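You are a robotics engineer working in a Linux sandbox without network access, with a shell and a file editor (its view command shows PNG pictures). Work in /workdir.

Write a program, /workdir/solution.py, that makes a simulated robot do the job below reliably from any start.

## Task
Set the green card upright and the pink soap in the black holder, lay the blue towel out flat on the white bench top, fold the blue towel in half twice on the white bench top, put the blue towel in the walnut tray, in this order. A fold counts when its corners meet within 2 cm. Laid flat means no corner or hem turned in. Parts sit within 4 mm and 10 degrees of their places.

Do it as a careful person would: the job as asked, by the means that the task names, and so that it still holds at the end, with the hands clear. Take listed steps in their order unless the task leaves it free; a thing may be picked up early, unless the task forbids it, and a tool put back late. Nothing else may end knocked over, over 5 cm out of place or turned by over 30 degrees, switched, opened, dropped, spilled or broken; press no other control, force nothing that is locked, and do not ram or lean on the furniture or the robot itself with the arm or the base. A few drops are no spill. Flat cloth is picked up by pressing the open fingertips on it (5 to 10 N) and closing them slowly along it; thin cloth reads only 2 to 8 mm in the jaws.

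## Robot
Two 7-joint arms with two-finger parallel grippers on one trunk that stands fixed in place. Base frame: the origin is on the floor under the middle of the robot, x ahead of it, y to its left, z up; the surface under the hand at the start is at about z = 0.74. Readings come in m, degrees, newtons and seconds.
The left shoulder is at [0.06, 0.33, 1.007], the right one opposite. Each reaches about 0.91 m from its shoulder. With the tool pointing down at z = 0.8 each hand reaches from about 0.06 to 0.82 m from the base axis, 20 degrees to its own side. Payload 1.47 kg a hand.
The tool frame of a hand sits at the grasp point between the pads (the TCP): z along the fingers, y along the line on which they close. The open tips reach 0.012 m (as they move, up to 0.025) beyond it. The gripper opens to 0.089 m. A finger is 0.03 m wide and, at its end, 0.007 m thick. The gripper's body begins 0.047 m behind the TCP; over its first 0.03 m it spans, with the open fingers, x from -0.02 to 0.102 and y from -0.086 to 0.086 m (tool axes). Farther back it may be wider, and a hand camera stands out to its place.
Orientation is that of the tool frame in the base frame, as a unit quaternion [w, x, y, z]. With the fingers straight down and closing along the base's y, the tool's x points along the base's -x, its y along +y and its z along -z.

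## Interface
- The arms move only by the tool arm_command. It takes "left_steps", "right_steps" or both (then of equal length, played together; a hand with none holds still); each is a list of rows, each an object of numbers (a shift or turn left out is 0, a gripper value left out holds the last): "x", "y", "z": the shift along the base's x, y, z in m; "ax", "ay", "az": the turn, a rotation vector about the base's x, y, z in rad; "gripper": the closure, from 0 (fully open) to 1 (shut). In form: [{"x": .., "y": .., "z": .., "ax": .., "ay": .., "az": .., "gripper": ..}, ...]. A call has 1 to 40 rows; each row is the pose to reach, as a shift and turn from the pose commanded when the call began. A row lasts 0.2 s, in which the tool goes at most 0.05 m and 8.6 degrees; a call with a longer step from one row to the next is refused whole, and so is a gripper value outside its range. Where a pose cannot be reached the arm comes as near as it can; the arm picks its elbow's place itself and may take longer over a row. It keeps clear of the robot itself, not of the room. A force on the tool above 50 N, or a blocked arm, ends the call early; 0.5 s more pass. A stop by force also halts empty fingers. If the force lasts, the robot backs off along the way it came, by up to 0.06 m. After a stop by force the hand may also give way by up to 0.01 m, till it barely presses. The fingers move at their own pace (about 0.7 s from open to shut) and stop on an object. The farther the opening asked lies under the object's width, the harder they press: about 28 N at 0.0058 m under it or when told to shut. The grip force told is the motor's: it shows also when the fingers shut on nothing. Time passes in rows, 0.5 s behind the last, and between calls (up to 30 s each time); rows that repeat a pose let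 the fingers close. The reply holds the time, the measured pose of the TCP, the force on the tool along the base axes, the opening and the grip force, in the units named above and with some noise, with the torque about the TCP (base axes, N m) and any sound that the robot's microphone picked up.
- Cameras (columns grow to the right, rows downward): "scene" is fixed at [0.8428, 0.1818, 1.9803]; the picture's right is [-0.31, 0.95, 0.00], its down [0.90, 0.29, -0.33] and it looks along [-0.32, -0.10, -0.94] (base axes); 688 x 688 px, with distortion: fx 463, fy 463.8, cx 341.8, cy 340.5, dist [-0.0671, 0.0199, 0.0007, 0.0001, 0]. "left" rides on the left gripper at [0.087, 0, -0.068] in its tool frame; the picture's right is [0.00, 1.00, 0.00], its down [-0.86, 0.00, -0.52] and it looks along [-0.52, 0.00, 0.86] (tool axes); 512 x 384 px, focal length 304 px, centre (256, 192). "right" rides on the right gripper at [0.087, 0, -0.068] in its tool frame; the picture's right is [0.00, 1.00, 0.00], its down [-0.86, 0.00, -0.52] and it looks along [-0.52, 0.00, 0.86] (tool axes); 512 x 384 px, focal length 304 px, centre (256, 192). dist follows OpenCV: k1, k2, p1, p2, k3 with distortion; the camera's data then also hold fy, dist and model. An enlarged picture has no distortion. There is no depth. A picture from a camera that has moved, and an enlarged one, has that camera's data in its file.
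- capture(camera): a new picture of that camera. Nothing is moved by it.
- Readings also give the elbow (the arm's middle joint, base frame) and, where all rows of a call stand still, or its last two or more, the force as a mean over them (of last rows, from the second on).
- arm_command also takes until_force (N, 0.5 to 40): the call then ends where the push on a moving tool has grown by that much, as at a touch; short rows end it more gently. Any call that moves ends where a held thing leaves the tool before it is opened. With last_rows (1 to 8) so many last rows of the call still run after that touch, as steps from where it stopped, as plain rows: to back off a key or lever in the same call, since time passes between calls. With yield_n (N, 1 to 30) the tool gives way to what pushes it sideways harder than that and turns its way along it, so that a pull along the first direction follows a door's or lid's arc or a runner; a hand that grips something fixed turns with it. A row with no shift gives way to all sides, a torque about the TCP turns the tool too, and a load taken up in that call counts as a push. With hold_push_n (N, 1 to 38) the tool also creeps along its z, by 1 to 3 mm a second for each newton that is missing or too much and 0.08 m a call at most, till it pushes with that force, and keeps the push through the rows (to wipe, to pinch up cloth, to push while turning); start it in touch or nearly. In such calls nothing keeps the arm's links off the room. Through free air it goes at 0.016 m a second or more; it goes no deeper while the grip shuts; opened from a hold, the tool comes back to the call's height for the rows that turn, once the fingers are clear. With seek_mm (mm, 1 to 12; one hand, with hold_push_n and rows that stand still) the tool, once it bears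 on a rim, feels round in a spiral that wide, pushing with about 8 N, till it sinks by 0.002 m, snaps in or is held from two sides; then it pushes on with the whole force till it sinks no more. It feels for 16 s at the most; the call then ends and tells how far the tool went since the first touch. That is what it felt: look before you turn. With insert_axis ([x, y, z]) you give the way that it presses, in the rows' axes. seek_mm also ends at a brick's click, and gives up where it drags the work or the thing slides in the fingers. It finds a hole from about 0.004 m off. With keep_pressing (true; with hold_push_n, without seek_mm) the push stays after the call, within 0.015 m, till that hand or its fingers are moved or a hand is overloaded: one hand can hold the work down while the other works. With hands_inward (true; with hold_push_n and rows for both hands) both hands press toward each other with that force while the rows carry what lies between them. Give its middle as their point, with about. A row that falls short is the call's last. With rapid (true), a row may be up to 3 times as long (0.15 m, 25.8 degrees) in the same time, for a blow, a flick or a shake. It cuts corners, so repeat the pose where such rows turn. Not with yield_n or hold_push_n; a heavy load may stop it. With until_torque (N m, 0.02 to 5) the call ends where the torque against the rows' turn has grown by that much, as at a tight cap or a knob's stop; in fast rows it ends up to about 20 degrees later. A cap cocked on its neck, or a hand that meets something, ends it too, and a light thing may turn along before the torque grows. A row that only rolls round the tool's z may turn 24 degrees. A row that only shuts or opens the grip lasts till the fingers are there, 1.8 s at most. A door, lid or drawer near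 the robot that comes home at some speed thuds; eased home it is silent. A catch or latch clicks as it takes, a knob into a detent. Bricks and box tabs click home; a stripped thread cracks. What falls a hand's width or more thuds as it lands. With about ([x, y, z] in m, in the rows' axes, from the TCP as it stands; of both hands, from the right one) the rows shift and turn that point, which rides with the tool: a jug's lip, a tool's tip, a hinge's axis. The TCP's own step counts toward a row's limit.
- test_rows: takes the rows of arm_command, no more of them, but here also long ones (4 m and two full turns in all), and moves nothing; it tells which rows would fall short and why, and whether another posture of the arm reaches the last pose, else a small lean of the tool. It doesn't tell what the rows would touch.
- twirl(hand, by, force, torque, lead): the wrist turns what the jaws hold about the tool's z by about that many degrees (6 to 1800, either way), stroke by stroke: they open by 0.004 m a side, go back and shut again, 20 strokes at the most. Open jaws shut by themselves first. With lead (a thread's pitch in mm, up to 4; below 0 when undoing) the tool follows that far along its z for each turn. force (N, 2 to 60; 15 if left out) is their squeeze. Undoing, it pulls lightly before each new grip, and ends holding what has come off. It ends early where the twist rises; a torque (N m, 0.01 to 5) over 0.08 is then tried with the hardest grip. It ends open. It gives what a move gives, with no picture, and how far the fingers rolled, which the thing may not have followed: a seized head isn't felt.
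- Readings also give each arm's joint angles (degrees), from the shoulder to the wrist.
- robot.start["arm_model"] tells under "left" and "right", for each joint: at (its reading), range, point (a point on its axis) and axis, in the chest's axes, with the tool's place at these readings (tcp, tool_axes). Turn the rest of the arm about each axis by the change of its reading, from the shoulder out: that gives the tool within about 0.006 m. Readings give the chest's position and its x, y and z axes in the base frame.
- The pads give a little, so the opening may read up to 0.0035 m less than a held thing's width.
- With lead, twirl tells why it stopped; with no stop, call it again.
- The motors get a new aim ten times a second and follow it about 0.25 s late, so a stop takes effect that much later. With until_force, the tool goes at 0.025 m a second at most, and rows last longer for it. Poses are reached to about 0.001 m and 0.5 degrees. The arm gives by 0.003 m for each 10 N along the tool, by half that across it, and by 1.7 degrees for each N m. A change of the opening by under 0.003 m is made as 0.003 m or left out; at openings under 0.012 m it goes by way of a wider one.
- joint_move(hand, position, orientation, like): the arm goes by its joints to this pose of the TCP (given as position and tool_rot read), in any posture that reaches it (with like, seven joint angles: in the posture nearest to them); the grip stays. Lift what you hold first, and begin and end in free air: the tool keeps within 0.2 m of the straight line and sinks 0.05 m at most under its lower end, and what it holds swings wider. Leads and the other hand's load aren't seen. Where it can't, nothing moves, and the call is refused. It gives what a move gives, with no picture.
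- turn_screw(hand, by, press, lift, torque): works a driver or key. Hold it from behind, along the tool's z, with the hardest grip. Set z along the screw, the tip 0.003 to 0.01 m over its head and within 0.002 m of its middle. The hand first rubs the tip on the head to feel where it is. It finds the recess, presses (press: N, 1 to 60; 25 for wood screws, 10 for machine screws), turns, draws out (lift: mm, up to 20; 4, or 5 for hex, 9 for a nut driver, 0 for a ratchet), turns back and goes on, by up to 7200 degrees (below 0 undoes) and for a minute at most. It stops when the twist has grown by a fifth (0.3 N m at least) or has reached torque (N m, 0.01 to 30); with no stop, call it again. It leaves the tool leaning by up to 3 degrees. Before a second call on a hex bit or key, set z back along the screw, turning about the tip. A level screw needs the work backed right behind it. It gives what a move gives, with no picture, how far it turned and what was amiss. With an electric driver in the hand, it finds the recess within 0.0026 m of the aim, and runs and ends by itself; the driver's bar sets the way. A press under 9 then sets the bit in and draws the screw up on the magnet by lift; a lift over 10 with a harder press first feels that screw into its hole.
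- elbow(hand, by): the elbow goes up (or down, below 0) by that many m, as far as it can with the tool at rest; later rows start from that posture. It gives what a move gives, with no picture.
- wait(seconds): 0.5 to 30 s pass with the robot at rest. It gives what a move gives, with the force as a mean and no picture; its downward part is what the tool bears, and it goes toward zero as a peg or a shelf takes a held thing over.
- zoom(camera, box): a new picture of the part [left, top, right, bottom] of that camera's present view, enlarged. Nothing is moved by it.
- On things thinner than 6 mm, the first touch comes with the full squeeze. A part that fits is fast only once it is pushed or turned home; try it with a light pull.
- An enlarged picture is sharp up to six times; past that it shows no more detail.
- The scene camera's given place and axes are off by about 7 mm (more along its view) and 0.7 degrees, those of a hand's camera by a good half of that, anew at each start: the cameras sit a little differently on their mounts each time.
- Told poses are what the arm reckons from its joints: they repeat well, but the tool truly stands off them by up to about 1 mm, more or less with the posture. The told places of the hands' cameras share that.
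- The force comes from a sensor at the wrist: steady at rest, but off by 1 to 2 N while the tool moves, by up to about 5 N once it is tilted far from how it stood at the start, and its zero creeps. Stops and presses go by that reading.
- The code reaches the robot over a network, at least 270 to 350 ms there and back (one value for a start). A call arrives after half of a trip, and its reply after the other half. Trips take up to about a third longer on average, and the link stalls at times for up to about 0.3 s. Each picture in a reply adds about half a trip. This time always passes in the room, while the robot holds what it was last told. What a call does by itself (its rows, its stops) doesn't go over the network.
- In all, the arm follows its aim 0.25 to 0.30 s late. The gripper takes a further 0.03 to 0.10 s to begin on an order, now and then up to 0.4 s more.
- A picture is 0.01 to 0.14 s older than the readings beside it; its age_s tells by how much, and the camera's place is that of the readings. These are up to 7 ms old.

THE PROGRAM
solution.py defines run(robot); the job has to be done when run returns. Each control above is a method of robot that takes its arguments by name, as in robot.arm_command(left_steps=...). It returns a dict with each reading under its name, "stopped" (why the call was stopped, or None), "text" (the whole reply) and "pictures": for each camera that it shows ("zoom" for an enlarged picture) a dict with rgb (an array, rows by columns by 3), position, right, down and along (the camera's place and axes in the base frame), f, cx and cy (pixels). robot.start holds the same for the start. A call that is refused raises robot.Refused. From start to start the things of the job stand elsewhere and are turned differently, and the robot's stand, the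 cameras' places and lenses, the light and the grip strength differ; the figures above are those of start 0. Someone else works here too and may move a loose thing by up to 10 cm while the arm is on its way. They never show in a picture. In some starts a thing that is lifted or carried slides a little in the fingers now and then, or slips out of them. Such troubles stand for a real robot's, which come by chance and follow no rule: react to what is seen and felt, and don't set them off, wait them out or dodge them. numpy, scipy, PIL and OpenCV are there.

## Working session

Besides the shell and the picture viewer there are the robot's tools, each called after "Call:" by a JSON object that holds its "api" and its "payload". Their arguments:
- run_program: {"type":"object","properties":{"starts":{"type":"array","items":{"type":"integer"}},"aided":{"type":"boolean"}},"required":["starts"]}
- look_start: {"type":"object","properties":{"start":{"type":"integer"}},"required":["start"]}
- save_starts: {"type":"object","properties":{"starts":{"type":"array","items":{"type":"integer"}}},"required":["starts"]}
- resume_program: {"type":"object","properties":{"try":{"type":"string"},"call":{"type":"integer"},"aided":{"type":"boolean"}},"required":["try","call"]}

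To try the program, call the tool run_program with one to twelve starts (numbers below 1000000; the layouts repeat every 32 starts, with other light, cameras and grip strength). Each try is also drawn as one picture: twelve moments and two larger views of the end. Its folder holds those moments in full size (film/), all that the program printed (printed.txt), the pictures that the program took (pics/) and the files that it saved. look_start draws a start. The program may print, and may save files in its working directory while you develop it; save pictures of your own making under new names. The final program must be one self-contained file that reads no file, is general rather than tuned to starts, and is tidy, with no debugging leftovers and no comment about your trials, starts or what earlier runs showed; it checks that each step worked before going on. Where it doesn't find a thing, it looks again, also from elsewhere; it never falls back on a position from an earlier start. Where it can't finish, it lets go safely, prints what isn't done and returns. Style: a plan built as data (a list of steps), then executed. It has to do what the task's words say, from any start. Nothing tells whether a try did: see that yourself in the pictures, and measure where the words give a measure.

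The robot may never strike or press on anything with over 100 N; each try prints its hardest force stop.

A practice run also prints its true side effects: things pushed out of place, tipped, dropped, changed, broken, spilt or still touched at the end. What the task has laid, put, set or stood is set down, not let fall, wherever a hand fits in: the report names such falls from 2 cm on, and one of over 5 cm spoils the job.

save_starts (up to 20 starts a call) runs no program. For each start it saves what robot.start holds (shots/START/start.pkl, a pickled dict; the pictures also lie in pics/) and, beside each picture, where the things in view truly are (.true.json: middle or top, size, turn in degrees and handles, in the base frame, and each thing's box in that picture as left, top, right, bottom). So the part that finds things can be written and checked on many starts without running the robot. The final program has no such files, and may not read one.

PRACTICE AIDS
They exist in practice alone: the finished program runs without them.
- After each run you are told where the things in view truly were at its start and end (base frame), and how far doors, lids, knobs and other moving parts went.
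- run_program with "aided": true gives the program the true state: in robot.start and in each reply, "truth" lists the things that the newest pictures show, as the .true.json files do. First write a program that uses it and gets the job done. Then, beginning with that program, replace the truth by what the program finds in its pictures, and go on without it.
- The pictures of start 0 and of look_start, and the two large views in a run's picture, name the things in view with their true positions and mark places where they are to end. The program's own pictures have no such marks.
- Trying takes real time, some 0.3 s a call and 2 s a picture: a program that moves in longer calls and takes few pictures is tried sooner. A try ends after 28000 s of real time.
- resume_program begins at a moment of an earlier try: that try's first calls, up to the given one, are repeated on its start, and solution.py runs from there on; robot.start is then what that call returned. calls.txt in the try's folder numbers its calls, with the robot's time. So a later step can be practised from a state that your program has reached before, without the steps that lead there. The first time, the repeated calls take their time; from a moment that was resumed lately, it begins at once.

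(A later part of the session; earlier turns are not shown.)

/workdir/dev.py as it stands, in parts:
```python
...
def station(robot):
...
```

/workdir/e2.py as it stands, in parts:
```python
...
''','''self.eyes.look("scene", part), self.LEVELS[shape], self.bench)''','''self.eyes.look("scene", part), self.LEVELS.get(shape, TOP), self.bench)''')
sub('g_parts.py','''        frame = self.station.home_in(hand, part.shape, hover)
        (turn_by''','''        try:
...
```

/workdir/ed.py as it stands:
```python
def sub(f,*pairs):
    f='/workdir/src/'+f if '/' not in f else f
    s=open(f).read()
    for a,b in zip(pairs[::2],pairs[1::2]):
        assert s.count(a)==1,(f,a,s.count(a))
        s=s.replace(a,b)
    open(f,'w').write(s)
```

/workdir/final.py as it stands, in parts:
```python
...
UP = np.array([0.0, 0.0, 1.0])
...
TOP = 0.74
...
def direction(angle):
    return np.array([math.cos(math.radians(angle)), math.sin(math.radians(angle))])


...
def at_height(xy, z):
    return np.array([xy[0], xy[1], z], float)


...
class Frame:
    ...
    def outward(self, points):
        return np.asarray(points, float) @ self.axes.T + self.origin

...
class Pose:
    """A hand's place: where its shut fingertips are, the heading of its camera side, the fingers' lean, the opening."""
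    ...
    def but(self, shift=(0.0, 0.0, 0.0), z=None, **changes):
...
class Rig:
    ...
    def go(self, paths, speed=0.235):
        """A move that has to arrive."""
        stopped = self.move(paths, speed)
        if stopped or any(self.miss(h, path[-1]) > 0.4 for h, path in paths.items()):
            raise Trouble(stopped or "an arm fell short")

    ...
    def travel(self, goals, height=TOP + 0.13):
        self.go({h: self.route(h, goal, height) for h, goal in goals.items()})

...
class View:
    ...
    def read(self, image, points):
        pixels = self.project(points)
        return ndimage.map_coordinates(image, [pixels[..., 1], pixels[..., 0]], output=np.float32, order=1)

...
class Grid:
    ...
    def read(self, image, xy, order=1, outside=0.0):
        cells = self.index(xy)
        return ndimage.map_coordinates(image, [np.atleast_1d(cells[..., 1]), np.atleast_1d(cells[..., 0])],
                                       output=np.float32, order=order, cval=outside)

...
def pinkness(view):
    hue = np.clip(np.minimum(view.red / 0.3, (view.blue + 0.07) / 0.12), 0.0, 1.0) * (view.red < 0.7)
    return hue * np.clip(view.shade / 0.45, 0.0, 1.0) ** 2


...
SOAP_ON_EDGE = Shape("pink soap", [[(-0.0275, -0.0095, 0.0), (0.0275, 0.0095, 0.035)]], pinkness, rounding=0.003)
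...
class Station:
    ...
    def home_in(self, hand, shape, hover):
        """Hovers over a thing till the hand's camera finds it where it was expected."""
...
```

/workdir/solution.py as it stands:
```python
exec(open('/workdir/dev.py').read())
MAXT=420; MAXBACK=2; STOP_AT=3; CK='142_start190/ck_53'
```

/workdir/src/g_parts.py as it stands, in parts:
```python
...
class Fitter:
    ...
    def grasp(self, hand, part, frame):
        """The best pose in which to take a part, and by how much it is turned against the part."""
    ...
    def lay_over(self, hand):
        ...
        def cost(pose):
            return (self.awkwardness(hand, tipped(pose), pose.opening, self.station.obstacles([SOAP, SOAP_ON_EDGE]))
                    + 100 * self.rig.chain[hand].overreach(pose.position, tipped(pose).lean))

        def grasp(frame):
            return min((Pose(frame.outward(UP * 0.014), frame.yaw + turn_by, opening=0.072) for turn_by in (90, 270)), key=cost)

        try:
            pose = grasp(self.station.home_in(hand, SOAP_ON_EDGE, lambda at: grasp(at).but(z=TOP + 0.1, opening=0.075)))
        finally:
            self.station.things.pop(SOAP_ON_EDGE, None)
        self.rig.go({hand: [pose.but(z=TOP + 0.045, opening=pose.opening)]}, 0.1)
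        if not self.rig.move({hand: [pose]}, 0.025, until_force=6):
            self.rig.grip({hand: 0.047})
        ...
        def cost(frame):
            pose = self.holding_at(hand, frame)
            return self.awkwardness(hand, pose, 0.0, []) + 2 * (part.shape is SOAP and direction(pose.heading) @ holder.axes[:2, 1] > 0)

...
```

View /workdir/v/a.png

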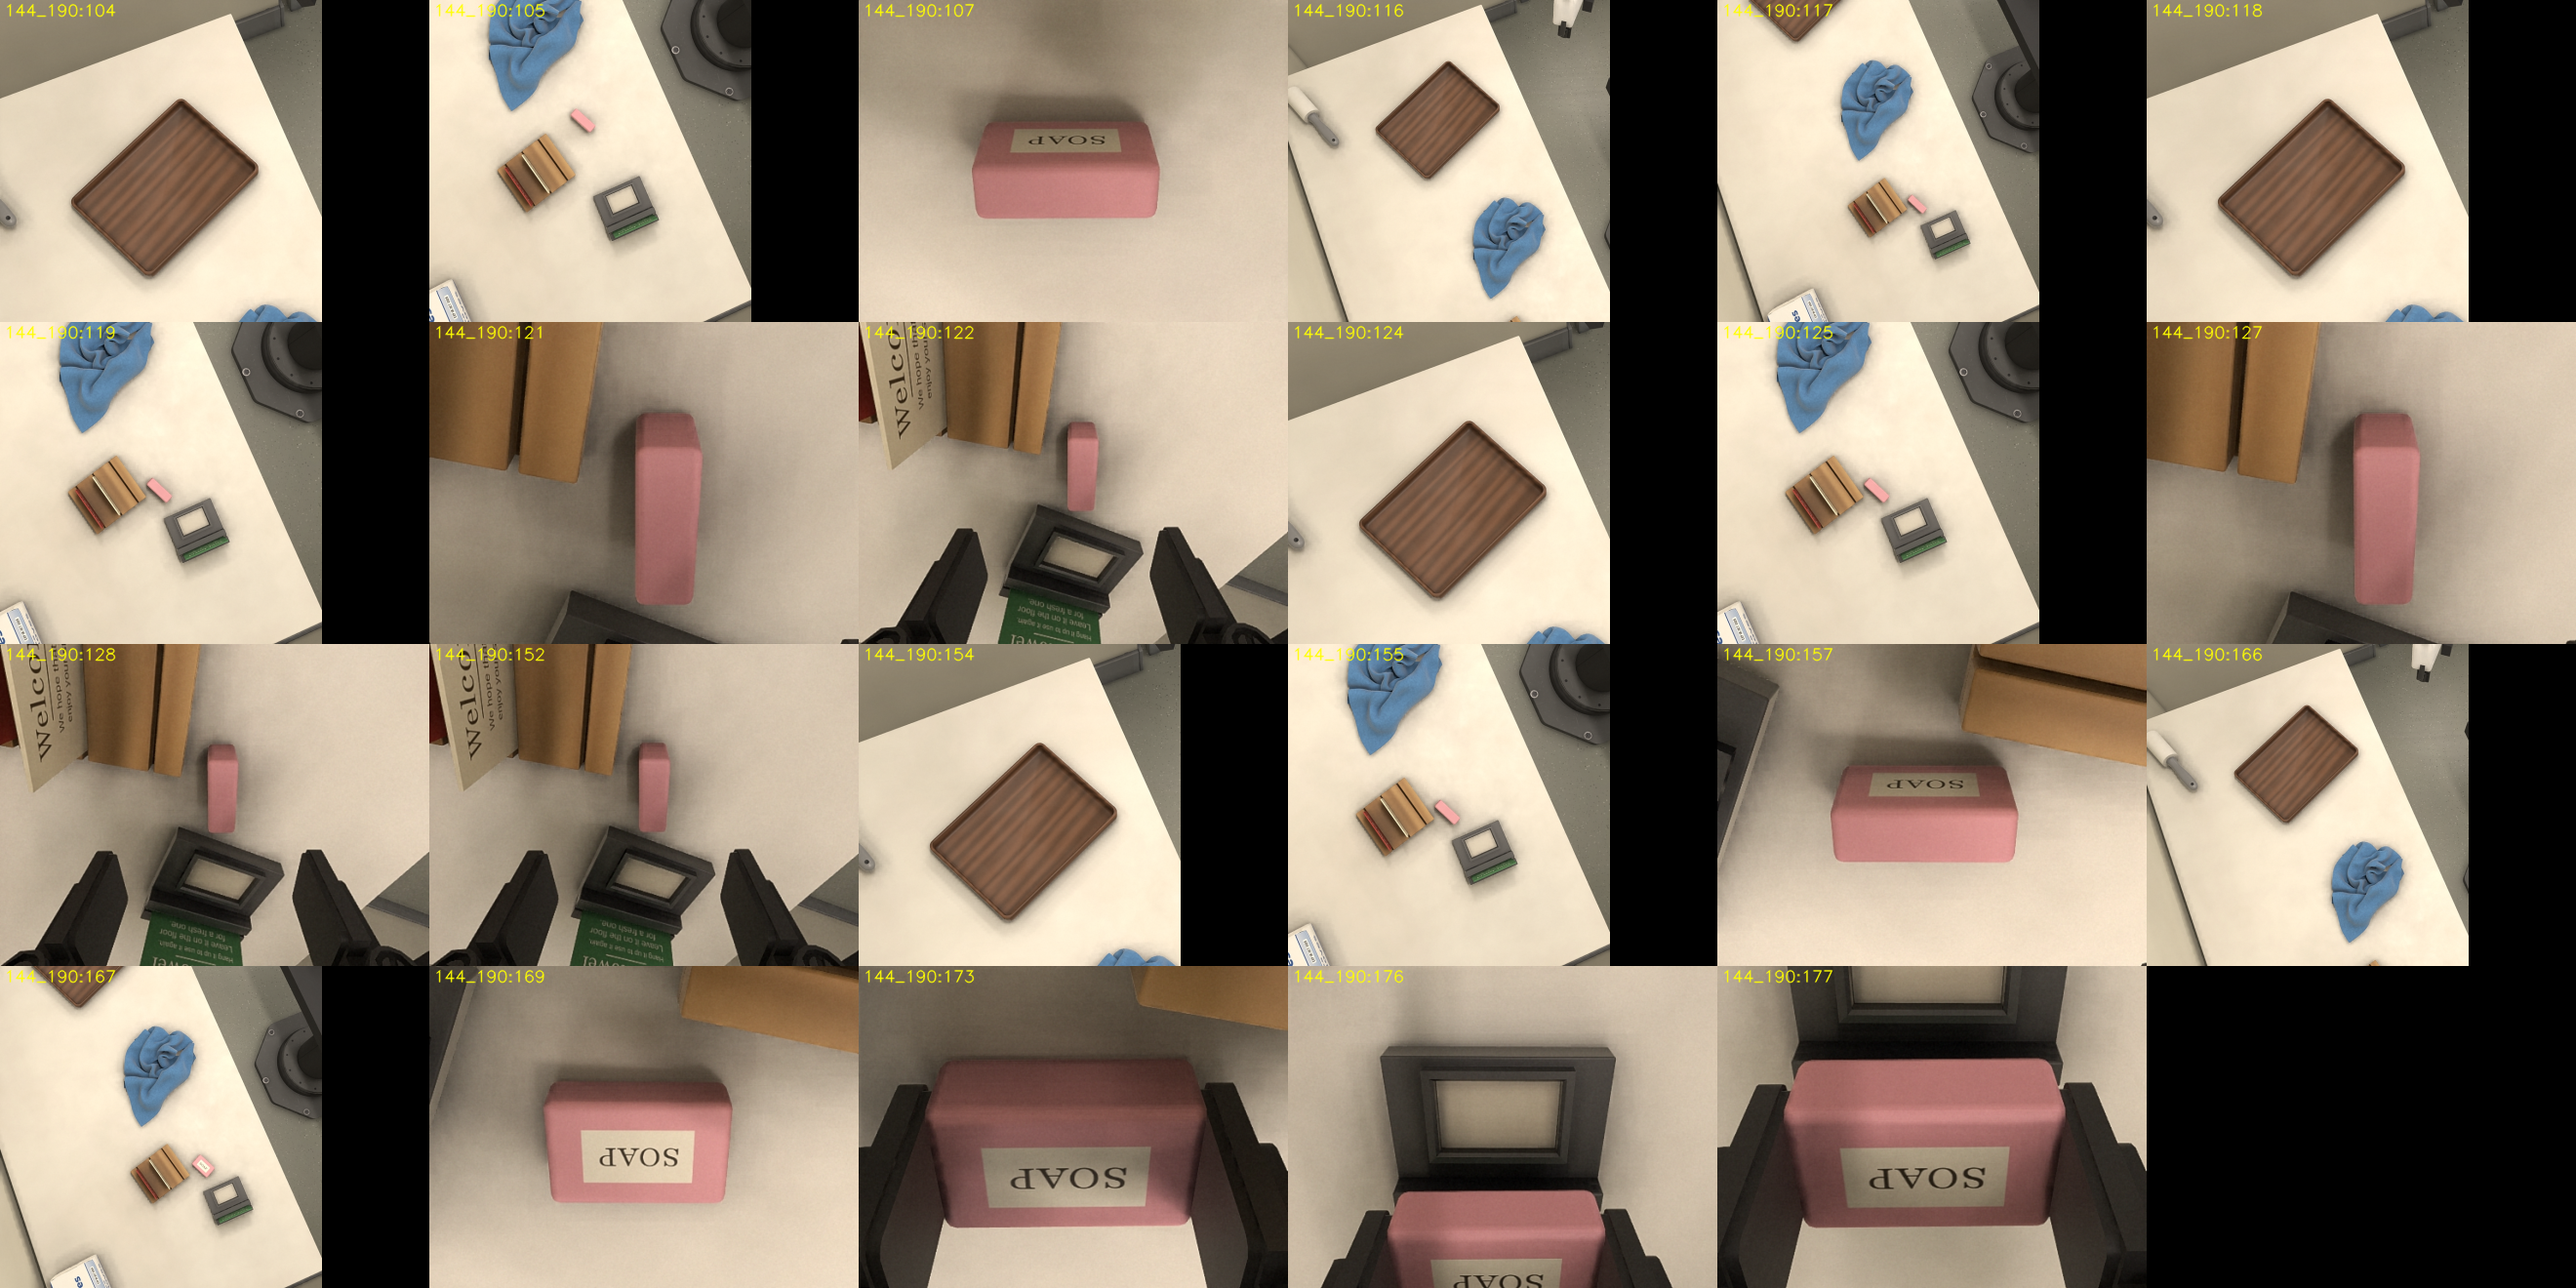

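```bash
cd /workdir; cat > e3.py <<'EOF'
from ed import sub
sub('g_parts.py','''        def grasp(frame):
            return min((Pose(frame.outward(UP * 0.014), frame.yaw + turn_by, opening=0.072) for turn_by in (90, 270)), key=cost)

        try:
            pose = grasp(self.station.home_in(hand, SOAP_ON_EDGE, lambda at: grasp(at).but(z=TOP + 0.1, opening=0.075)))
        finally:
            self.station.things.pop(SOAP_ON_EDGE, None)
        self.rig.go({hand: [pose.but(z=TOP + 0.045, opening=pose.opening)]}, 0.1)
''','''        def grasps(frame):
            return sorted((Pose(frame.outward(UP * 0.014), frame.yaw + turn_by, opening=0.072) for turn_by in (90, 270)), key=cost)

        try:
            pose, reverse = grasps(self.station.home_in(hand, SOAP_ON_EDGE, lambda at: grasps(at)[0].but(z=TOP + 0.1, opening=0.075)))
        finally:
            self.station.things.pop(SOAP_ON_EDGE, None)
        view, face = self.station.last_view, pose.position + at_height(0.0095 * direction(pose.heading), 0.0035)
        if view.read(pinkness(view), np.array([face]))[0] > 0.5 and cost(reverse) < 3:   # the label is on the other side
            pose = reverse
        self.rig.travel({hand: pose.but(z=TOP + 0.045, opening=pose.opening)})
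''')
EOF
python3 e3.py; python3 build.py; python3 chk.py; grep -n "def read" -A10 src/c_view.py | head -30; grep -n "def pinkness" -A4 src/*.py; cp final.py solution.py; cp -r src src_v7; cp final.py final_v7.py; python3 -c "import solution"; grep -n "log(\|dev_\|DEV" solution.py
```

```text
2396 lines
undefined set()
unused []
unused stores {'_'} set()
longest 144
47:    def read(self, image, points):
48-        pixels = self.project(points)
49-        return ndimage.map_coordinates(image, [pixels[..., 1], pixels[..., 0]], output=np.float32, order=1)
50-
51-    def project(self, points):
52-        local = (np.asarray(points, float) - self.position) @ self.axes
53-        flat = local[..., :2] / np.maximum(local[..., 2:], 1e-4)
54-        if self.dist is not None:
55-            k1, k2, p1, p2, k3 = self.dist
56-            x, y = flat[..., 0], flat[..., 1]
57-            r2 = np.minimum(x * x + y * y, 1.5)
--
94:    def read(self, image, xy, order=1, outside=0.0):
95-        cells = self.index(xy)
96-        return ndimage.map_coordinates(image, [np.atleast_1d(cells[..., 1]), np.atleast_1d(cells[..., 0])],
97-                                       output=np.float32, order=order, cval=outside)
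98-
99-    def from_above(self, view, z, image=None):
100-        """The picture laid onto the level z, and where it has pixels."""
101-        rows, columns = np.mgrid[:self.shape[0], :self.shape[1]]
102-        points = np.dstack([self.place(np.dstack([columns, rows])), np.full(self.shape, z)])
103-        pixels = view.project(points).astype(np.float32)
104-        laid = cv2.remap(view.rgb if image is None else image, pixels[..., 0], pixels[..., 1], cv2.INTER_LINEAR)
src/d_shape.py:5:def pinkness(view):
src/d_shape.py-6-    hue = np.clip(np.minimum(view.red / 0.3, (view.blue + 0.07) / 0.12), 0.0, 1.0) * (view.red < 0.7)
src/d_shape.py-7-    return hue * np.clip(view.shade / 0.45, 0.0, 1.0) ** 2
src/d_shape.py-8-
src/d_shape.py-9-
432:        return np.log(self.colour[..., 0] / self.colour[..., 1])
436:        return np.log(self.colour[..., 2] / self.colour[..., 1])
856:        self.light = np.log(grid.from_above(view, z, view.colour[..., 2])[0] + 1.0)
```

Call:
{"api": "run_program", "payload": {"starts": [200,201,202,203,204,205,206,207,208,209,210,211], "aided": false}}

```text
start 200: the program ran to its end; ended at 975 s after 435 calls; force stops 2, the hardest at 50 N; side effects: none; picture: runs/145_start200/film.png
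truly, at the start (base frame, m): black holder middle [0.326, 0.091, 0.755], turned -164.0 degrees; green card middle [0.62, 0.163, 0.783], turned -112.0 degrees; pink soap middle [0.343, 0.241, 0.749], turned -42.0 degrees; blue towel middle [0.399, -0.127, 0.76], its own corners [[0.321, -0.125, 0.744], [0.418, -0.237, 0.743], [0.548, -0.019, 0.743], [0.27, -0.084, 0.75]], 33% lying open; white bench top top [0.579, -0.15, 0.74], turned -90.0 degrees; tray top [0.468, -0.366, 0.745], turned -74.0 degrees; walnut tray middle [0.468, -0.366, 0.752], turned -74.0 degrees; cream card middle [0.659, 0.148, 0.783], turned -112.0 degrees; oak card rack middle [0.659, 0.148, 0.751], turned -112.0 degrees; red card middle [0.698, 0.132, 0.783], turned -112.0 degrees
truly, at the end (base frame, m): black holder middle [0.31, 0.099, 0.755], turned -167.0 degrees; green card middle [0.316, 0.07, 0.791], turned -167.0 degrees; pink soap middle [0.306, 0.116, 0.765], turned 13.0 degrees; blue towel middle [0.475, -0.392, 0.758], its own corners [[0.56, -0.294, 0.765], [0.564, -0.3, 0.753], [0.555, -0.3, 0.748], [0.563, -0.304, 0.768]], 26% lying open; white bench top top [0.579, -0.15, 0.74], turned -90.0 degrees; tray top [0.477, -0.396, 0.745], turned -74.0 degrees; walnut tray middle [0.477, -0.396, 0.752], turned -74.0 degrees
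21 s, done: get ready
84 s, done: set the green card upright in the black holder
121 s, done: set the pink soap in the black holder
273 s, done: lay the blue towel out flat
trouble: the fingers hold no cloth
299 s, not yet: fold the blue towel in half
trouble: stopped in row 5 (left hand): the force on the tool passed its limit at 50 N (the readings are from after the stop); the commanded pose is now the measured one
315 s, not yet: fold the blue towel in half
trouble: stopped in row 3 (left hand): the held thing left the tool; the commanded pose is now the measured one
348 s, not yet: fold the blue towel in half
trouble: stopped in row 5 (left hand): the force on the tool passed its limit at 50 N (the readings are from after the stop); the commanded pose is now the measured one
363 s, not yet: fold the blue towel in half
trouble: the fingers hold no cloth
390 s, not yet: fold the blue towel in half
trouble: the fingers hold no cloth
422 s, not yet: fold the blue towel in half
trouble: the fingers hold no cloth
449 s, not yet: fold the blue towel in half
488 s, not yet: fold the blue towel in half
609 s, not yet: lay the blue towel out flat
725 s, not yet: lay the blue towel out flat
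769 s, done: lay the blue towel out flat
805 s, done: fold the blue towel in half
the corners look 21 mm apart
the corners look 16 mm apart
the corners look 18 mm apart
920 s, done: fold the blue towel in half again
the corners look 14 mm apart
970 s, done: put the blue towel in the walnut tray

start 201: the program ran to its end; ended at 925 s after 419 calls; force stops 0; side effects: none; picture: runs/145_start201/film.png
truly, at the start (base frame, m): black holder middle [0.455, 0.616, 0.755], turned -88.0 degrees; green card middle [0.721, 0.648, 0.783], turned -125.0 degrees; pink soap middle [0.482, 0.729, 0.749], turned -147.0 degrees; blue towel middle [0.595, 0.305, 0.762], its own corners [[0.529, 0.284, 0.743], [0.642, 0.208, 0.743], [0.679, 0.441, 0.743], [0.498, 0.257, 0.777]], 27% lying open; white bench top top [0.679, 0.3, 0.74], turned -90.0 degrees; tray top [0.526, -0.005, 0.745], turned -98.0 degrees; walnut tray middle [0.526, -0.005, 0.752], turned -98.0 degrees
truly, at the end (base frame, m): black holder middle [0.455, 0.616, 0.755], turned -88.0 degrees; green card middle [0.487, 0.618, 0.791], turned -89.0 degrees; pink soap middle [0.436, 0.617, 0.765], turned -88.0 degrees; blue towel middle [0.525, -0.004, 0.759], its own corners [[0.63, 0.054, 0.754], [0.627, 0.075, 0.759], [0.633, 0.058, 0.772], [0.628, 0.054, 0.748]], 26% lying open; white bench top top [0.679, 0.3, 0.74], turned -90.0 degrees; tray top [0.526, -0.005, 0.745], turned -98.0 degrees
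24 s, done: get ready
92 s, done: set the green card upright in the black holder
135 s, done: set the pink soap in the black holder
255 s, done: lay the blue towel out flat
296 s, done: fold the blue towel in half
the corners look 23 mm apart
the corners look 21 mm apart
the corners look 17 mm apart
the corners look 18 mm apart
430 s, done: fold the blue towel in half again
473 s, not yet: put the blue towel in the walnut tray
588 s, done: lay the blue towel out flat
634 s, done: fold the blue towel in half
the corners look 27 mm apart
the corners look 22 mm apart
the corners look 20 mm apart
the corners look 19 mm apart
the corners look 16 mm apart
the corners look 16 mm apart
865 s, done: fold the blue towel in half again
the corners look 18 mm apart
920 s, done: put the blue towel in the walnut tray

start 202: the program ran to its end; ended at 718 s after 301 calls; force stops 0; side effects: none; picture: runs/145_start202/film.png
truly, at the start (base frame, m): black holder middle [0.339, 0.468, 0.755], turned 61.0 degrees; green card middle [0.531, 0.525, 0.783], turned -64.0 degrees; pink soap middle [0.423, 0.604, 0.749], turned 17.0 degrees; blue towel middle [0.423, 0.202, 0.761], its own corners [[0.353, 0.198, 0.743], [0.456, 0.102, 0.743], [0.519, 0.346, 0.744], [0.304, 0.182, 0.767]], 29% lying open; white bench top top [0.579, 0.2, 0.74], turned -90.0 degrees; tray top [0.475, -0.134, 0.745], turned -87.0 degrees; walnut tray middle [0.475, -0.134, 0.752], turned -87.0 degrees; cream card middle [0.569, 0.543, 0.783], turned -64.0 degrees; red card middle [0.607, 0.562, 0.783], turned -64.0 degrees; oak card rack middle [0.569, 0.543, 0.751], turned -64.0 degrees
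truly, at the end (base frame, m): black holder middle [0.339, 0.468, 0.755], turned 61.0 degrees; green card middle [0.311, 0.482, 0.791], turned 62.0 degrees; pink soap middle [0.355, 0.459, 0.765], turned -119.0 degrees; blue towel middle [0.473, -0.141, 0.758], its own corners [[0.573, -0.067, 0.754], [0.566, -0.058, 0.758], [0.575, -0.07, 0.77], [0.57, -0.068, 0.748]], 25% lying open; white bench top top [0.579, 0.2, 0.74], turned -90.0 degrees; tray top [0.475, -0.134, 0.745], turned -87.0 degrees; cream card middle [0.568, 0.543, 0.783], turned -64.0 degrees; oak card rack middle [0.568, 0.543, 0.751], turned -64.0 degrees; red card middle [0.606, 0.561, 0.783], turned -64.0 degrees
23 s, done: get ready
80 s, done: set the green card upright in the black holder
121 s, done: set the pink soap in the black holder
259 s, not yet: lay the blue towel out flat
388 s, not yet: lay the blue towel out flat
436 s, done: lay the blue towel out flat
475 s, done: fold the blue towel in half
the corners look 23 mm apart
the corners look 20 mm apart
the corners look 18 mm apart
the corners look 16 mm apart
the corners look 16 mm apart
660 s, done: fold the blue towel in half again
the corners look 15 mm apart
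713 s, done: put the blue towel in the walnut tray

start 203: the program ran to its end; ended at 1709 s after 720 calls; force stops 0; side effects: none; picture: runs/145_start203/film.png
truly, at the start (base frame, m): black holder middle [0.5, 0.303, 0.755], turned 132.0 degrees; green card middle [0.725, 0.162, 0.783], turned -106.0 degrees; pink soap middle [0.482, 0.054, 0.749], turned -93.0 degrees; blue towel middle [0.564, -0.174, 0.76], its own corners [[0.49, -0.197, 0.743], [0.616, -0.27, 0.743], [0.649, -0.025, 0.743], [0.434, -0.176, 0.749]], 30% lying open; white bench top top [0.729, -0.2, 0.74], turned -90.0 degrees; tray top [0.576, -0.474, 0.745], turned -88.0 degrees; walnut tray middle [0.576, -0.474, 0.752], turned -88.0 degrees
truly, at the end (base frame, m): black holder middle [0.5, 0.303, 0.755], turned 132.0 degrees; green card middle [0.476, 0.282, 0.791], turned 132.0 degrees; pink soap middle [0.515, 0.315, 0.765], turned -48.0 degrees; blue towel middle [0.58, -0.479, 0.759], its own corners [[0.684, -0.407, 0.764], [0.685, -0.41, 0.754], [0.684, -0.409, 0.748], [0.683, -0.414, 0.775]], 25% lying open; white bench top top [0.729, -0.2, 0.74], turned -90.0 degrees; tray top [0.576, -0.474, 0.745], turned -88.0 degrees; walnut tray middle [0.576, -0.474, 0.752], turned -88.0 degrees
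25 s, done: get ready
trouble: the card does not come free of what it stands in
67 s, not yet: set the green card upright in the black holder
115 s, done: set the green card upright in the black holder
152 s, done: set the pink soap in the black holder
205 s, not yet: lay the blue towel out flat
254 s, not yet: lay the blue towel out flat
377 s, done: lay the blue towel out flat
414 s, done: fold the blue towel in half
the corners look 31 mm apart
the corners look 31 mm apart
the corners look 23 mm apart
the corners look 23 mm apart
622 s, not yet: fold the blue towel in half again
882 s, not yet: lay the blue towel out flat
930 s, done: lay the blue towel out flat
971 s, done: fold the blue towel in half
the corners look 32 mm apart
the corners look 29 mm apart
the corners look 27 mm apart
the corners look 21 mm apart
1231 s, not yet: fold the blue towel in half again
1400 s, not yet: lay the blue towel out flat
1446 s, done: lay the blue towel out flat
1489 s, done: fold the blue towel in half
the corners look 26 mm apart
the corners look 18 mm apart
the corners look 14 mm apart
the corners look 15 mm apart
1656 s, done: fold the blue towel in half again
the corners look 7 mm apart
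1704 s, done: put the blue towel in the walnut tray

start 204: the program ran to its end; ended at 668 s after 300 calls; force stops 0; side effects: none; picture: runs/145_start204/film.png
truly, at the start (base frame, m): black holder middle [0.364, 0.272, 0.755], turned -94.0 degrees; green card middle [0.506, 0.123, 0.783], turned -92.0 degrees; pink soap middle [0.357, 0.103, 0.749], turned 146.0 degrees; blue towel middle [0.419, -0.049, 0.759], its own corners [[0.351, -0.05, 0.743], [0.442, -0.155, 0.743], [0.532, 0.068, 0.743], [0.29, -0.029, 0.758]], 31% lying open; white bench top top [0.579, -0.15, 0.74], turned -90.0 degrees; tray top [0.545, -0.408, 0.745], turned -76.0 degrees; cream card middle [0.548, 0.122, 0.783], turned -92.0 degrees; red card middle [0.59, 0.121, 0.783], turned -92.0 degrees; oak card rack middle [0.548, 0.122, 0.751], turned -92.0 degrees; walnut tray middle [0.545, -0.408, 0.752], turned -76.0 degrees
truly, at the end (base frame, m): black holder middle [0.364, 0.272, 0.755], turned -94.0 degrees; green card middle [0.396, 0.27, 0.791], turned -94.0 degrees; pink soap middle [0.347, 0.274, 0.765], turned -94.0 degrees; blue towel middle [0.558, -0.446, 0.759], its own corners [[0.647, -0.367, 0.748], [0.653, -0.375, 0.767], [0.65, -0.364, 0.762], [0.649, -0.368, 0.755]], 24% lying open; white bench top top [0.579, -0.15, 0.74], turned -90.0 degrees; tray top [0.554, -0.442, 0.745], turned -75.0 degrees; walnut tray middle [0.554, -0.442, 0.752], turned -75.0 degrees
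22 s, done: get ready
90 s, done: set the green card upright in the black holder
132 s, done: set the pink soap in the black holder
329 s, not yet: lay the blue towel out flat
374 s, not yet: lay the blue towel out flat
411 s, not yet: lay the blue towel out flat
456 s, done: lay the blue towel out flat
489 s, done: fold the blue towel in half
the corners look 20 mm apart
the corners look 16 mm apart
the corners look 15 mm apart
613 s, done: fold the blue towel in half again
the corners look 13 mm apart
662 s, done: put the blue towel in the walnut tray

start 205: the program ran to its end; ended at 1141 s after 475 calls; force stops 0; side effects: none; picture: runs/145_start205/film.png
truly, at the start (base frame, m): black holder middle [0.468, 0.412, 0.755], turned 133.0 degrees; green card middle [0.614, 0.359, 0.783], turned -104.0 degrees; pink soap middle [0.627, 0.192, 0.749], turned 152.0 degrees; blue towel middle [0.508, -0.03, 0.76], its own corners [[0.432, -0.082, 0.743], [0.585, -0.103, 0.743], [0.542, 0.141, 0.744], [0.403, -0.098, 0.771]], 29% lying open; white bench top top [0.679, -0.05, 0.74], turned -90.0 degrees; tray top [0.645, -0.437, 0.745], turned -86.0 degrees
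truly, at the end (base frame, m): black holder middle [0.468, 0.412, 0.755], turned 133.0 degrees; green card middle [0.445, 0.391, 0.791], turned 133.0 degrees; pink soap middle [0.481, 0.425, 0.765], turned -47.0 degrees; blue towel middle [0.643, -0.438, 0.759], its own corners [[0.739, -0.36, 0.765], [0.746, -0.367, 0.755], [0.744, -0.362, 0.748], [0.738, -0.368, 0.775]], 26% lying open; white bench top top [0.679, -0.05, 0.74], turned -90.0 degrees; tray top [0.645, -0.437, 0.745], turned -86.0 degrees
26 s, done: get ready
88 s, done: set the green card upright in the black holder
131 s, done: set the pink soap in the black holder
244 s, not yet: lay the blue towel out flat
332 s, not yet: lay the blue towel out flat
423 s, not yet: lay the blue towel out flat
468 s, done: lay the blue towel out flat
511 s, not yet: fold the blue towel in half
629 s, not yet: lay the blue towel out flat
671 s, done: lay the blue towel out flat
716 s, not yet: fold the blue towel in half
905 s, not yet: lay the blue towel out flat
944 s, done: lay the blue towel out flat
981 s, done: fold the blue towel in half
the corners look 22 mm apart
the corners look 16 mm apart
the corners look 17 mm apart
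1083 s, done: fold the blue towel in half again
the corners look 12 mm apart
1135 s, done: put the blue towel in the walnut tray

start 206: the program ran to its end; ended at 904 s after 399 calls; force stops 0; side effects: none; picture: runs/145_start206/film.png
truly, at the start (base frame, m): black holder middle [0.542, 0.203, 0.755], turned 38.0 degrees; green card middle [0.748, 0.292, 0.783], turned -116.0 degrees; pink soap middle [0.586, 0.382, 0.749], turned 62.0 degrees; blue towel middle [0.556, -0.096, 0.763], its own corners [[0.478, -0.089, 0.743], [0.571, -0.217, 0.749], [0.701, -0.108, 0.75], [0.455, -0.111, 0.748]], 25% lying open; white bench top top [0.729, -0.1, 0.74], turned -90.0 degrees; tray top [0.679, -0.332, 0.745], turned -103.0 degrees; walnut tray middle [0.679, -0.332, 0.752], turned -103.0 degrees
truly, at the end (base frame, m): black holder middle [0.542, 0.203, 0.755], turned 38.0 degrees; green card middle [0.521, 0.228, 0.791], turned -142.0 degrees; pink soap middle [0.553, 0.188, 0.765], turned 38.0 degrees; blue towel middle [0.674, -0.366, 0.758], its own corners [[0.792, -0.326, 0.755], [0.796, -0.321, 0.762], [0.793, -0.336, 0.768], [0.788, -0.321, 0.748]], 26% lying open; white bench top top [0.729, -0.1, 0.74], turned -90.0 degrees; tray top [0.671, -0.365, 0.745], turned -103.0 degrees
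22 s, done: get ready
trouble: the card does not come free of what it stands in
67 s, not yet: set the green card upright in the black holder
116 s, done: set the green card upright in the black holder
trouble: the fingers met something beside the pink soap
129 s, not yet: set the pink soap in the black holder
170 s, done: set the pink soap in the black holder
305 s, done: lay the blue towel out flat
346 s, done: fold the blue towel in half
the corners look 27 mm apart
the corners look 20 mm apart
the corners look 34 mm apart
524 s, not yet: fold the blue towel in half again
653 s, done: lay the blue towel out flat
688 s, done: fold the blue towel in half
the corners look 22 mm apart
the corners look 20 mm apart
the corners look 17 mm apart
the corners look 18 mm apart
835 s, done: fold the blue towel in half again
the corners look 17 mm apart
899 s, done: put the blue towel in the walnut tray

start 207: the program ran to its end; ended at 1228 s after 530 calls; force stops 0; side effects: none; picture: runs/145_start207/film.png
truly, at the start (base frame, m): black holder middle [0.345, 0.397, 0.755], turned 141.0 degrees; green card middle [0.589, 0.218, 0.783], turned -63.0 degrees; pink soap middle [0.436, 0.248, 0.749], turned -141.0 degrees; blue towel middle [0.459, -0.059, 0.758], its own corners [[0.389, -0.075, 0.743], [0.501, -0.161, 0.743], [0.582, 0.084, 0.744], [0.327, -0.037, 0.751]], 34% lying open; white bench top top [0.579, -0.05, 0.74], turned -90.0 degrees; tray top [0.525, -0.443, 0.745], turned -76.0 degrees; cream card middle [0.626, 0.237, 0.783], turned -63.0 degrees; walnut tray middle [0.525, -0.443, 0.752], turned -76.0 degrees; red card middle [0.664, 0.256, 0.783], turned -63.0 degrees; oak card rack middle [0.626, 0.237, 0.751],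 turned -63.0 degrees
truly, at the end (base frame, m): black holder middle [0.345, 0.397, 0.755], turned 141.0 degrees; green card middle [0.323, 0.372, 0.791], turned -39.0 degrees; pink soap middle [0.356, 0.411, 0.765], turned -39.0 degrees; blue towel middle [0.53, -0.46, 0.758], its own corners [[0.615, -0.372, 0.748], [0.619, -0.376, 0.767], [0.617, -0.37, 0.762], [0.622, -0.373, 0.754]], 26% lying open; white bench top top [0.579, -0.05, 0.74], turned -90.0 degrees; tray top [0.525, -0.443, 0.745], turned -76.0 degrees; walnut tray middle [0.525, -0.443, 0.752], turned -76.0 degrees
24 s, done: get ready
82 s, done: set the green card upright in the black holder
119 s, done: set the pink soap in the black holder
202 s, done: lay the blue towel out flat
244 s, done: fold the blue towel in half
the corners look 31 mm apart
328 s, not yet: fold the blue towel in half again
467 s, done: lay the blue towel out flat
505 s, done: fold the blue towel in half
the corners look 22 mm apart
the corners look 26 mm apart
the corners look 23 mm apart
the corners look 18 mm apart
the corners look 18 mm apart
693 s, done: fold the blue towel in half again
the corners look 22 mm apart
783 s, not yet: put the blue towel in the walnut tray
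the corners look 23 mm apart
907 s, not yet: lay the blue towel out flat
1014 s, done: lay the blue towel out flat
1056 s, done: fold the blue towel in half
the corners look 19 mm apart
the corners look 12 mm apart
the corners look 12 mm apart
1172 s, done: fold the blue towel in half again
the corners look 8 mm apart
1222 s, done: put the blue towel in the walnut tray

start 208: the program ran to its end; ended at 517 s after 236 calls; force stops 0; side effects: none; picture: runs/145_start208/film.png
truly, at the start (base frame, m): black holder middle [0.589, 0.398, 0.755], turned -166.0 degrees; green card middle [0.752, 0.273, 0.783], turned -102.0 degrees; pink soap middle [0.624, 0.203, 0.749], turned -42.0 degrees; blue towel middle [0.626, -0.068, 0.76], its own corners [[0.557, -0.059, 0.743], [0.639, -0.168, 0.743], [0.766, 0.034, 0.743], [0.505, -0.025, 0.762]], 30% lying open; white bench top top [0.729, -0.1, 0.74], turned -90.0 degrees; tray top [0.63, -0.352, 0.745], turned -77.0 degrees
truly, at the end (base frame, m): black holder middle [0.589, 0.398, 0.755], turned -166.0 degrees; green card middle [0.598, 0.369, 0.791], turned -166.0 degrees; pink soap middle [0.585, 0.415, 0.765], turned -166.0 degrees; blue towel middle [0.627, -0.356, 0.759], its own corners [[0.715, -0.274, 0.774], [0.708, -0.268, 0.748], [0.711, -0.268, 0.754], [0.714, -0.264, 0.766]], 25% lying open; white bench top top [0.729, -0.1, 0.74], turned -90.0 degrees; tray top [0.63, -0.352, 0.745], turned -77.0 degrees
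24 s, done: get ready
83 s, done: set the green card upright in the black holder
131 s, done: set the pink soap in the black holder
245 s, not yet: lay the blue towel out flat
281 s, done: lay the blue towel out flat
319 s, done: fold the blue towel in half
the corners look 24 mm apart
the corners look 23 mm apart
the corners look 17 mm apart
the corners look 15 mm apart
460 s, done: fold the blue towel in half again
the corners look 10 mm apart
512 s, done: put the blue towel in the walnut tray

start 209: the program ran to its end; ended at 835 s after 385 calls; force stops 0; side effects: none; picture: runs/145_start209/film.png
truly, at the start (base frame, m): black holder middle [0.427, 0.129, 0.755], turned 91.0 degrees; green card middle [0.69, 0.288, 0.783], turned -106.0 degrees; pink soap middle [0.619, 0.417, 0.749], turned -104.0 degrees; blue towel middle [0.513, -0.044, 0.761], its own corners [[0.445, -0.05, 0.743], [0.545, -0.146, 0.743], [0.576, 0.073, 0.743], [0.379, -0.024, 0.753]], 28% lying open; white bench top top [0.679, -0.05, 0.74], turned -90.0 degrees; tray top [0.62, -0.426, 0.745], turned -72.0 degrees
truly, at the end (base frame, m): black holder middle [0.427, 0.129, 0.755], turned 91.0 degrees; green card middle [0.395, 0.13, 0.791], turned 91.0 degrees; pink soap middle [0.445, 0.129, 0.765], turned -89.0 degrees; blue towel middle [0.619, -0.424, 0.759], its own corners [[0.682, -0.314, 0.754], [0.674, -0.311, 0.76], [0.684, -0.321, 0.766], [0.68, -0.313, 0.748]], 26% lying open; white bench top top [0.679, -0.05, 0.74], turned -90.0 degrees; tray top [0.621, -0.427, 0.745], turned -72.0 degrees; walnut tray middle [0.621, -0.427, 0.752], turned -72.0 degrees
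21 s, done: get ready
88 s, done: set the green card upright in the black holder
123 s, done: set the pink soap in the black holder
248 s, done: lay the blue towel out flat
287 s, done: fold the blue towel in half
the corners look 23 mm apart
the corners look 26 mm apart
the corners look 26 mm apart
the corners look 19 mm apart
the corners look 22 mm apart
481 s, not yet: fold the blue towel in half again
600 s, done: lay the blue towel out flat
636 s, done: fold the blue towel in half
the corners look 20 mm apart
the corners look 19 mm apart
the corners look 18 mm apart
the corners look 17 mm apart
774 s, done: fold the blue towel in half again
the corners look 15 mm apart
830 s, done: put the blue towel in the walnut tray

start 210: the program ran to its end; ended at 1448 s after 624 calls; force stops 0; side effects: none; picture: runs/145_start210/film.png
truly, at the start (base frame, m): black holder middle [0.375, 0.327, 0.755], turned 20.0 degrees; green card middle [0.586, 0.4, 0.783], turned -118.0 degrees; pink soap middle [0.393, 0.44, 0.749], turned 114.0 degrees; blue towel middle [0.482, 0.09, 0.761], its own corners [[0.405, 0.053, 0.743], [0.551, 0.006, 0.743], [0.531, 0.248, 0.743], [0.359, 0.046, 0.762]], 28% lying open; white bench top top [0.629, 0.0, 0.74], turned -90.0 degrees; tray top [0.511, -0.291, 0.745], turned -63.0 degrees; walnut tray middle [0.511, -0.291, 0.752], turned -63.0 degrees; cream card middle [0.623, 0.38, 0.783], turned -118.0 degrees; red card middle [0.66, 0.36, 0.783], turned -118.0 degrees; oak card rack middle [0.623, 0.38, 0.751], turned -118.0 degrees
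truly, at the end (base frame, m): black holder middle [0.375, 0.327, 0.755], turned 20.0 degrees; green card middle [0.364, 0.356, 0.791], turned -160.0 degrees; pink soap middle [0.381, 0.31, 0.765], turned 20.0 degrees; blue towel middle [0.511, -0.301, 0.759], its own corners [[0.57, -0.2, 0.773], [0.564, -0.192, 0.748], [0.575, -0.196, 0.754], [0.564, -0.189, 0.767]], 26% lying open; white bench top top [0.629, 0.0, 0.74], turned -90.0 degrees; tray top [0.511, -0.291, 0.745], turned -63.0 degrees; walnut tray middle [0.511, -0.291, 0.752], turned -63.0 degrees; cream card middle [0.624, 0.38, 0.783], turned -118.0 degrees; oak card rack middle [0.624, 0.381, 0.751], turned -118.0 degrees
22 s, done: get ready
80 s, done: set the green card upright in the black holder
152 s, done: set the pink soap in the black holder
276 s, done: lay the blue towel out flat
317 s, done: fold the blue towel in half
the corners look 25 mm apart
the corners look 23 mm apart
the corners look 21 mm apart
the corners look 14 mm apart
the corners look 14 mm apart
525 s, done: fold the blue towel in half again
the corners look 20 mm apart
576 s, not yet: put the blue towel in the walnut tray
the corners look 29 mm apart
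706 s, done: lay the blue towel out flat
743 s, done: fold the blue towel in half
the corners look 24 mm apart
the corners look 21 mm apart
the corners look 21 mm apart
884 s, not yet: fold the blue towel in half again
1004 s, not yet: lay the blue towel out flat
1163 s, not yet: lay the blue towel out flat
1213 s, done: lay the blue towel out flat
1250 s, done: fold the blue towel in half
the corners look 23 mm apart
the corners look 20 mm apart
the corners look 17 mm apart
the corners look 17 mm apart
1391 s, done: fold the blue towel in half again
the corners look 15 mm apart
1442 s, done: put the blue towel in the walnut tray

start 211: the program ran to its end; ended at 512 s after 243 calls; force stops 0; side effects: none; picture: runs/145_start211/film.png
truly, at the start (base frame, m): black holder middle [0.349, 0.172, 0.755], turned 97.0 degrees; green card middle [0.537, 0.246, 0.783], turned -70.0 degrees; pink soap middle [0.294, 0.28, 0.749], turned -130.0 degrees; blue towel middle [0.483, -0.047, 0.759], its own corners [[0.4, -0.048, 0.743], [0.506, -0.157, 0.743], [0.606, 0.088, 0.744], [0.353, -0.033, 0.76]], 34% lying open; white bench top top [0.529, -0.1, 0.74], turned -90.0 degrees; tray top [0.5, -0.456, 0.745], turned -65.0 degrees; walnut tray middle [0.5, -0.456, 0.752], turned -65.0 degrees
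truly, at the end (base frame, m): black holder middle [0.349, 0.172, 0.755], turned 97.0 degrees; green card middle [0.317, 0.167, 0.791], turned -83.0 degrees; pink soap middle [0.368, 0.174, 0.765], turned 97.0 degrees; blue towel middle [0.495, -0.464, 0.758], its own corners [[0.565, -0.363, 0.769], [0.559, -0.359, 0.748], [0.562, -0.36, 0.753], [0.559, -0.356, 0.766]], 26% lying open; white bench top top [0.529, -0.1, 0.74], turned -90.0 degrees; tray top [0.5, -0.456, 0.745], turned -65.0 degrees; walnut tray middle [0.5, -0.456, 0.752], turned -65.0 degrees; cream card middle [0.577, 0.26, 0.783], turned -70.0 degrees
21 s, done: get ready
82 s, done: set the green card upright in the black holder
160 s, done: set the pink soap in the black holder
278 s, done: lay the blue towel out flat
315 s, done: fold the blue towel in half
the corners look 24 mm apart
the corners look 20 mm apart
the corners look 16 mm apart
the corners look 15 mm apart
460 s, done: fold the blue towel in half again
the corners look 12 mm apart
507 s, done: put the blue towel in the walnut tray
```

```bash
cd /workdir; cmp solution.py final.py && echo same; ls runs | tail -14; python3 - <<'EOF'
import numpy as np
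E={200:[[0.56,-0.294],[0.564,-0.3],[0.555,-0.3],[0.563,-0.304]],
201:[[0.63,0.054],[0.627,0.075],[0.633,0.058],[0.628,0.054]],
202:[[0.573,-0.067],[0.566,-0.058],[0.575,-0.07],[0.57,-0.068]],
203:[[0.684,-0.407],[0.685,-0.41],[0.684,-0.409],[0.683,-0.414]],
204:[[0.647,-0.367],[0.653,-0.375],[0.65,-0.364],[0.649,-0.368]],
205:[[0.739,-0.36],[0.746,-0.367],[0.744,-0.362],[0.738,-0.368]],
206:[[0.792,-0.326],[0.796,-0.321],[0.793,-0.336],[0.788,-0.321]],
207:[[0.615,-0.372],[0.619,-0.376],[0.617,-0.37],[0.622,-0.373]],
208:[[0.715,-0.274],[0.708,-0.268],[0.711,-0.268],[0.714,-0.264]],
209:[[0.682,-0.314],[0.674,-0.311],[0.684,-0.321],[0.68,-0.313]],
210:[[0.57,-0.2],[0.564,-0.192],[0.575,-0.196],[0.564,-0.189]],
211:[[0.565,-0.363],[0.559,-0.359],[0.562,-0.36],[0.559,-0.356]]}
for k,C in E.items():
    C=np.array(C); print(k,'%.1f'%(1000*np.linalg.norm(C[:,None]-C[None],axis=2).max()))
EOF
```

```text
same
143_start176
144_start190
145_start200
145_start201
145_start202
145_start203
145_start204
145_start205
145_start206
145_start207
145_start208
145_start209
145_start210
145_start211
200 10.4
201 21.2
202 15.0
203 7.1
204 11.4
205 9.9
206 15.8
207 7.1
208 10.0
209 14.1
210 13.0
211 9.2
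```

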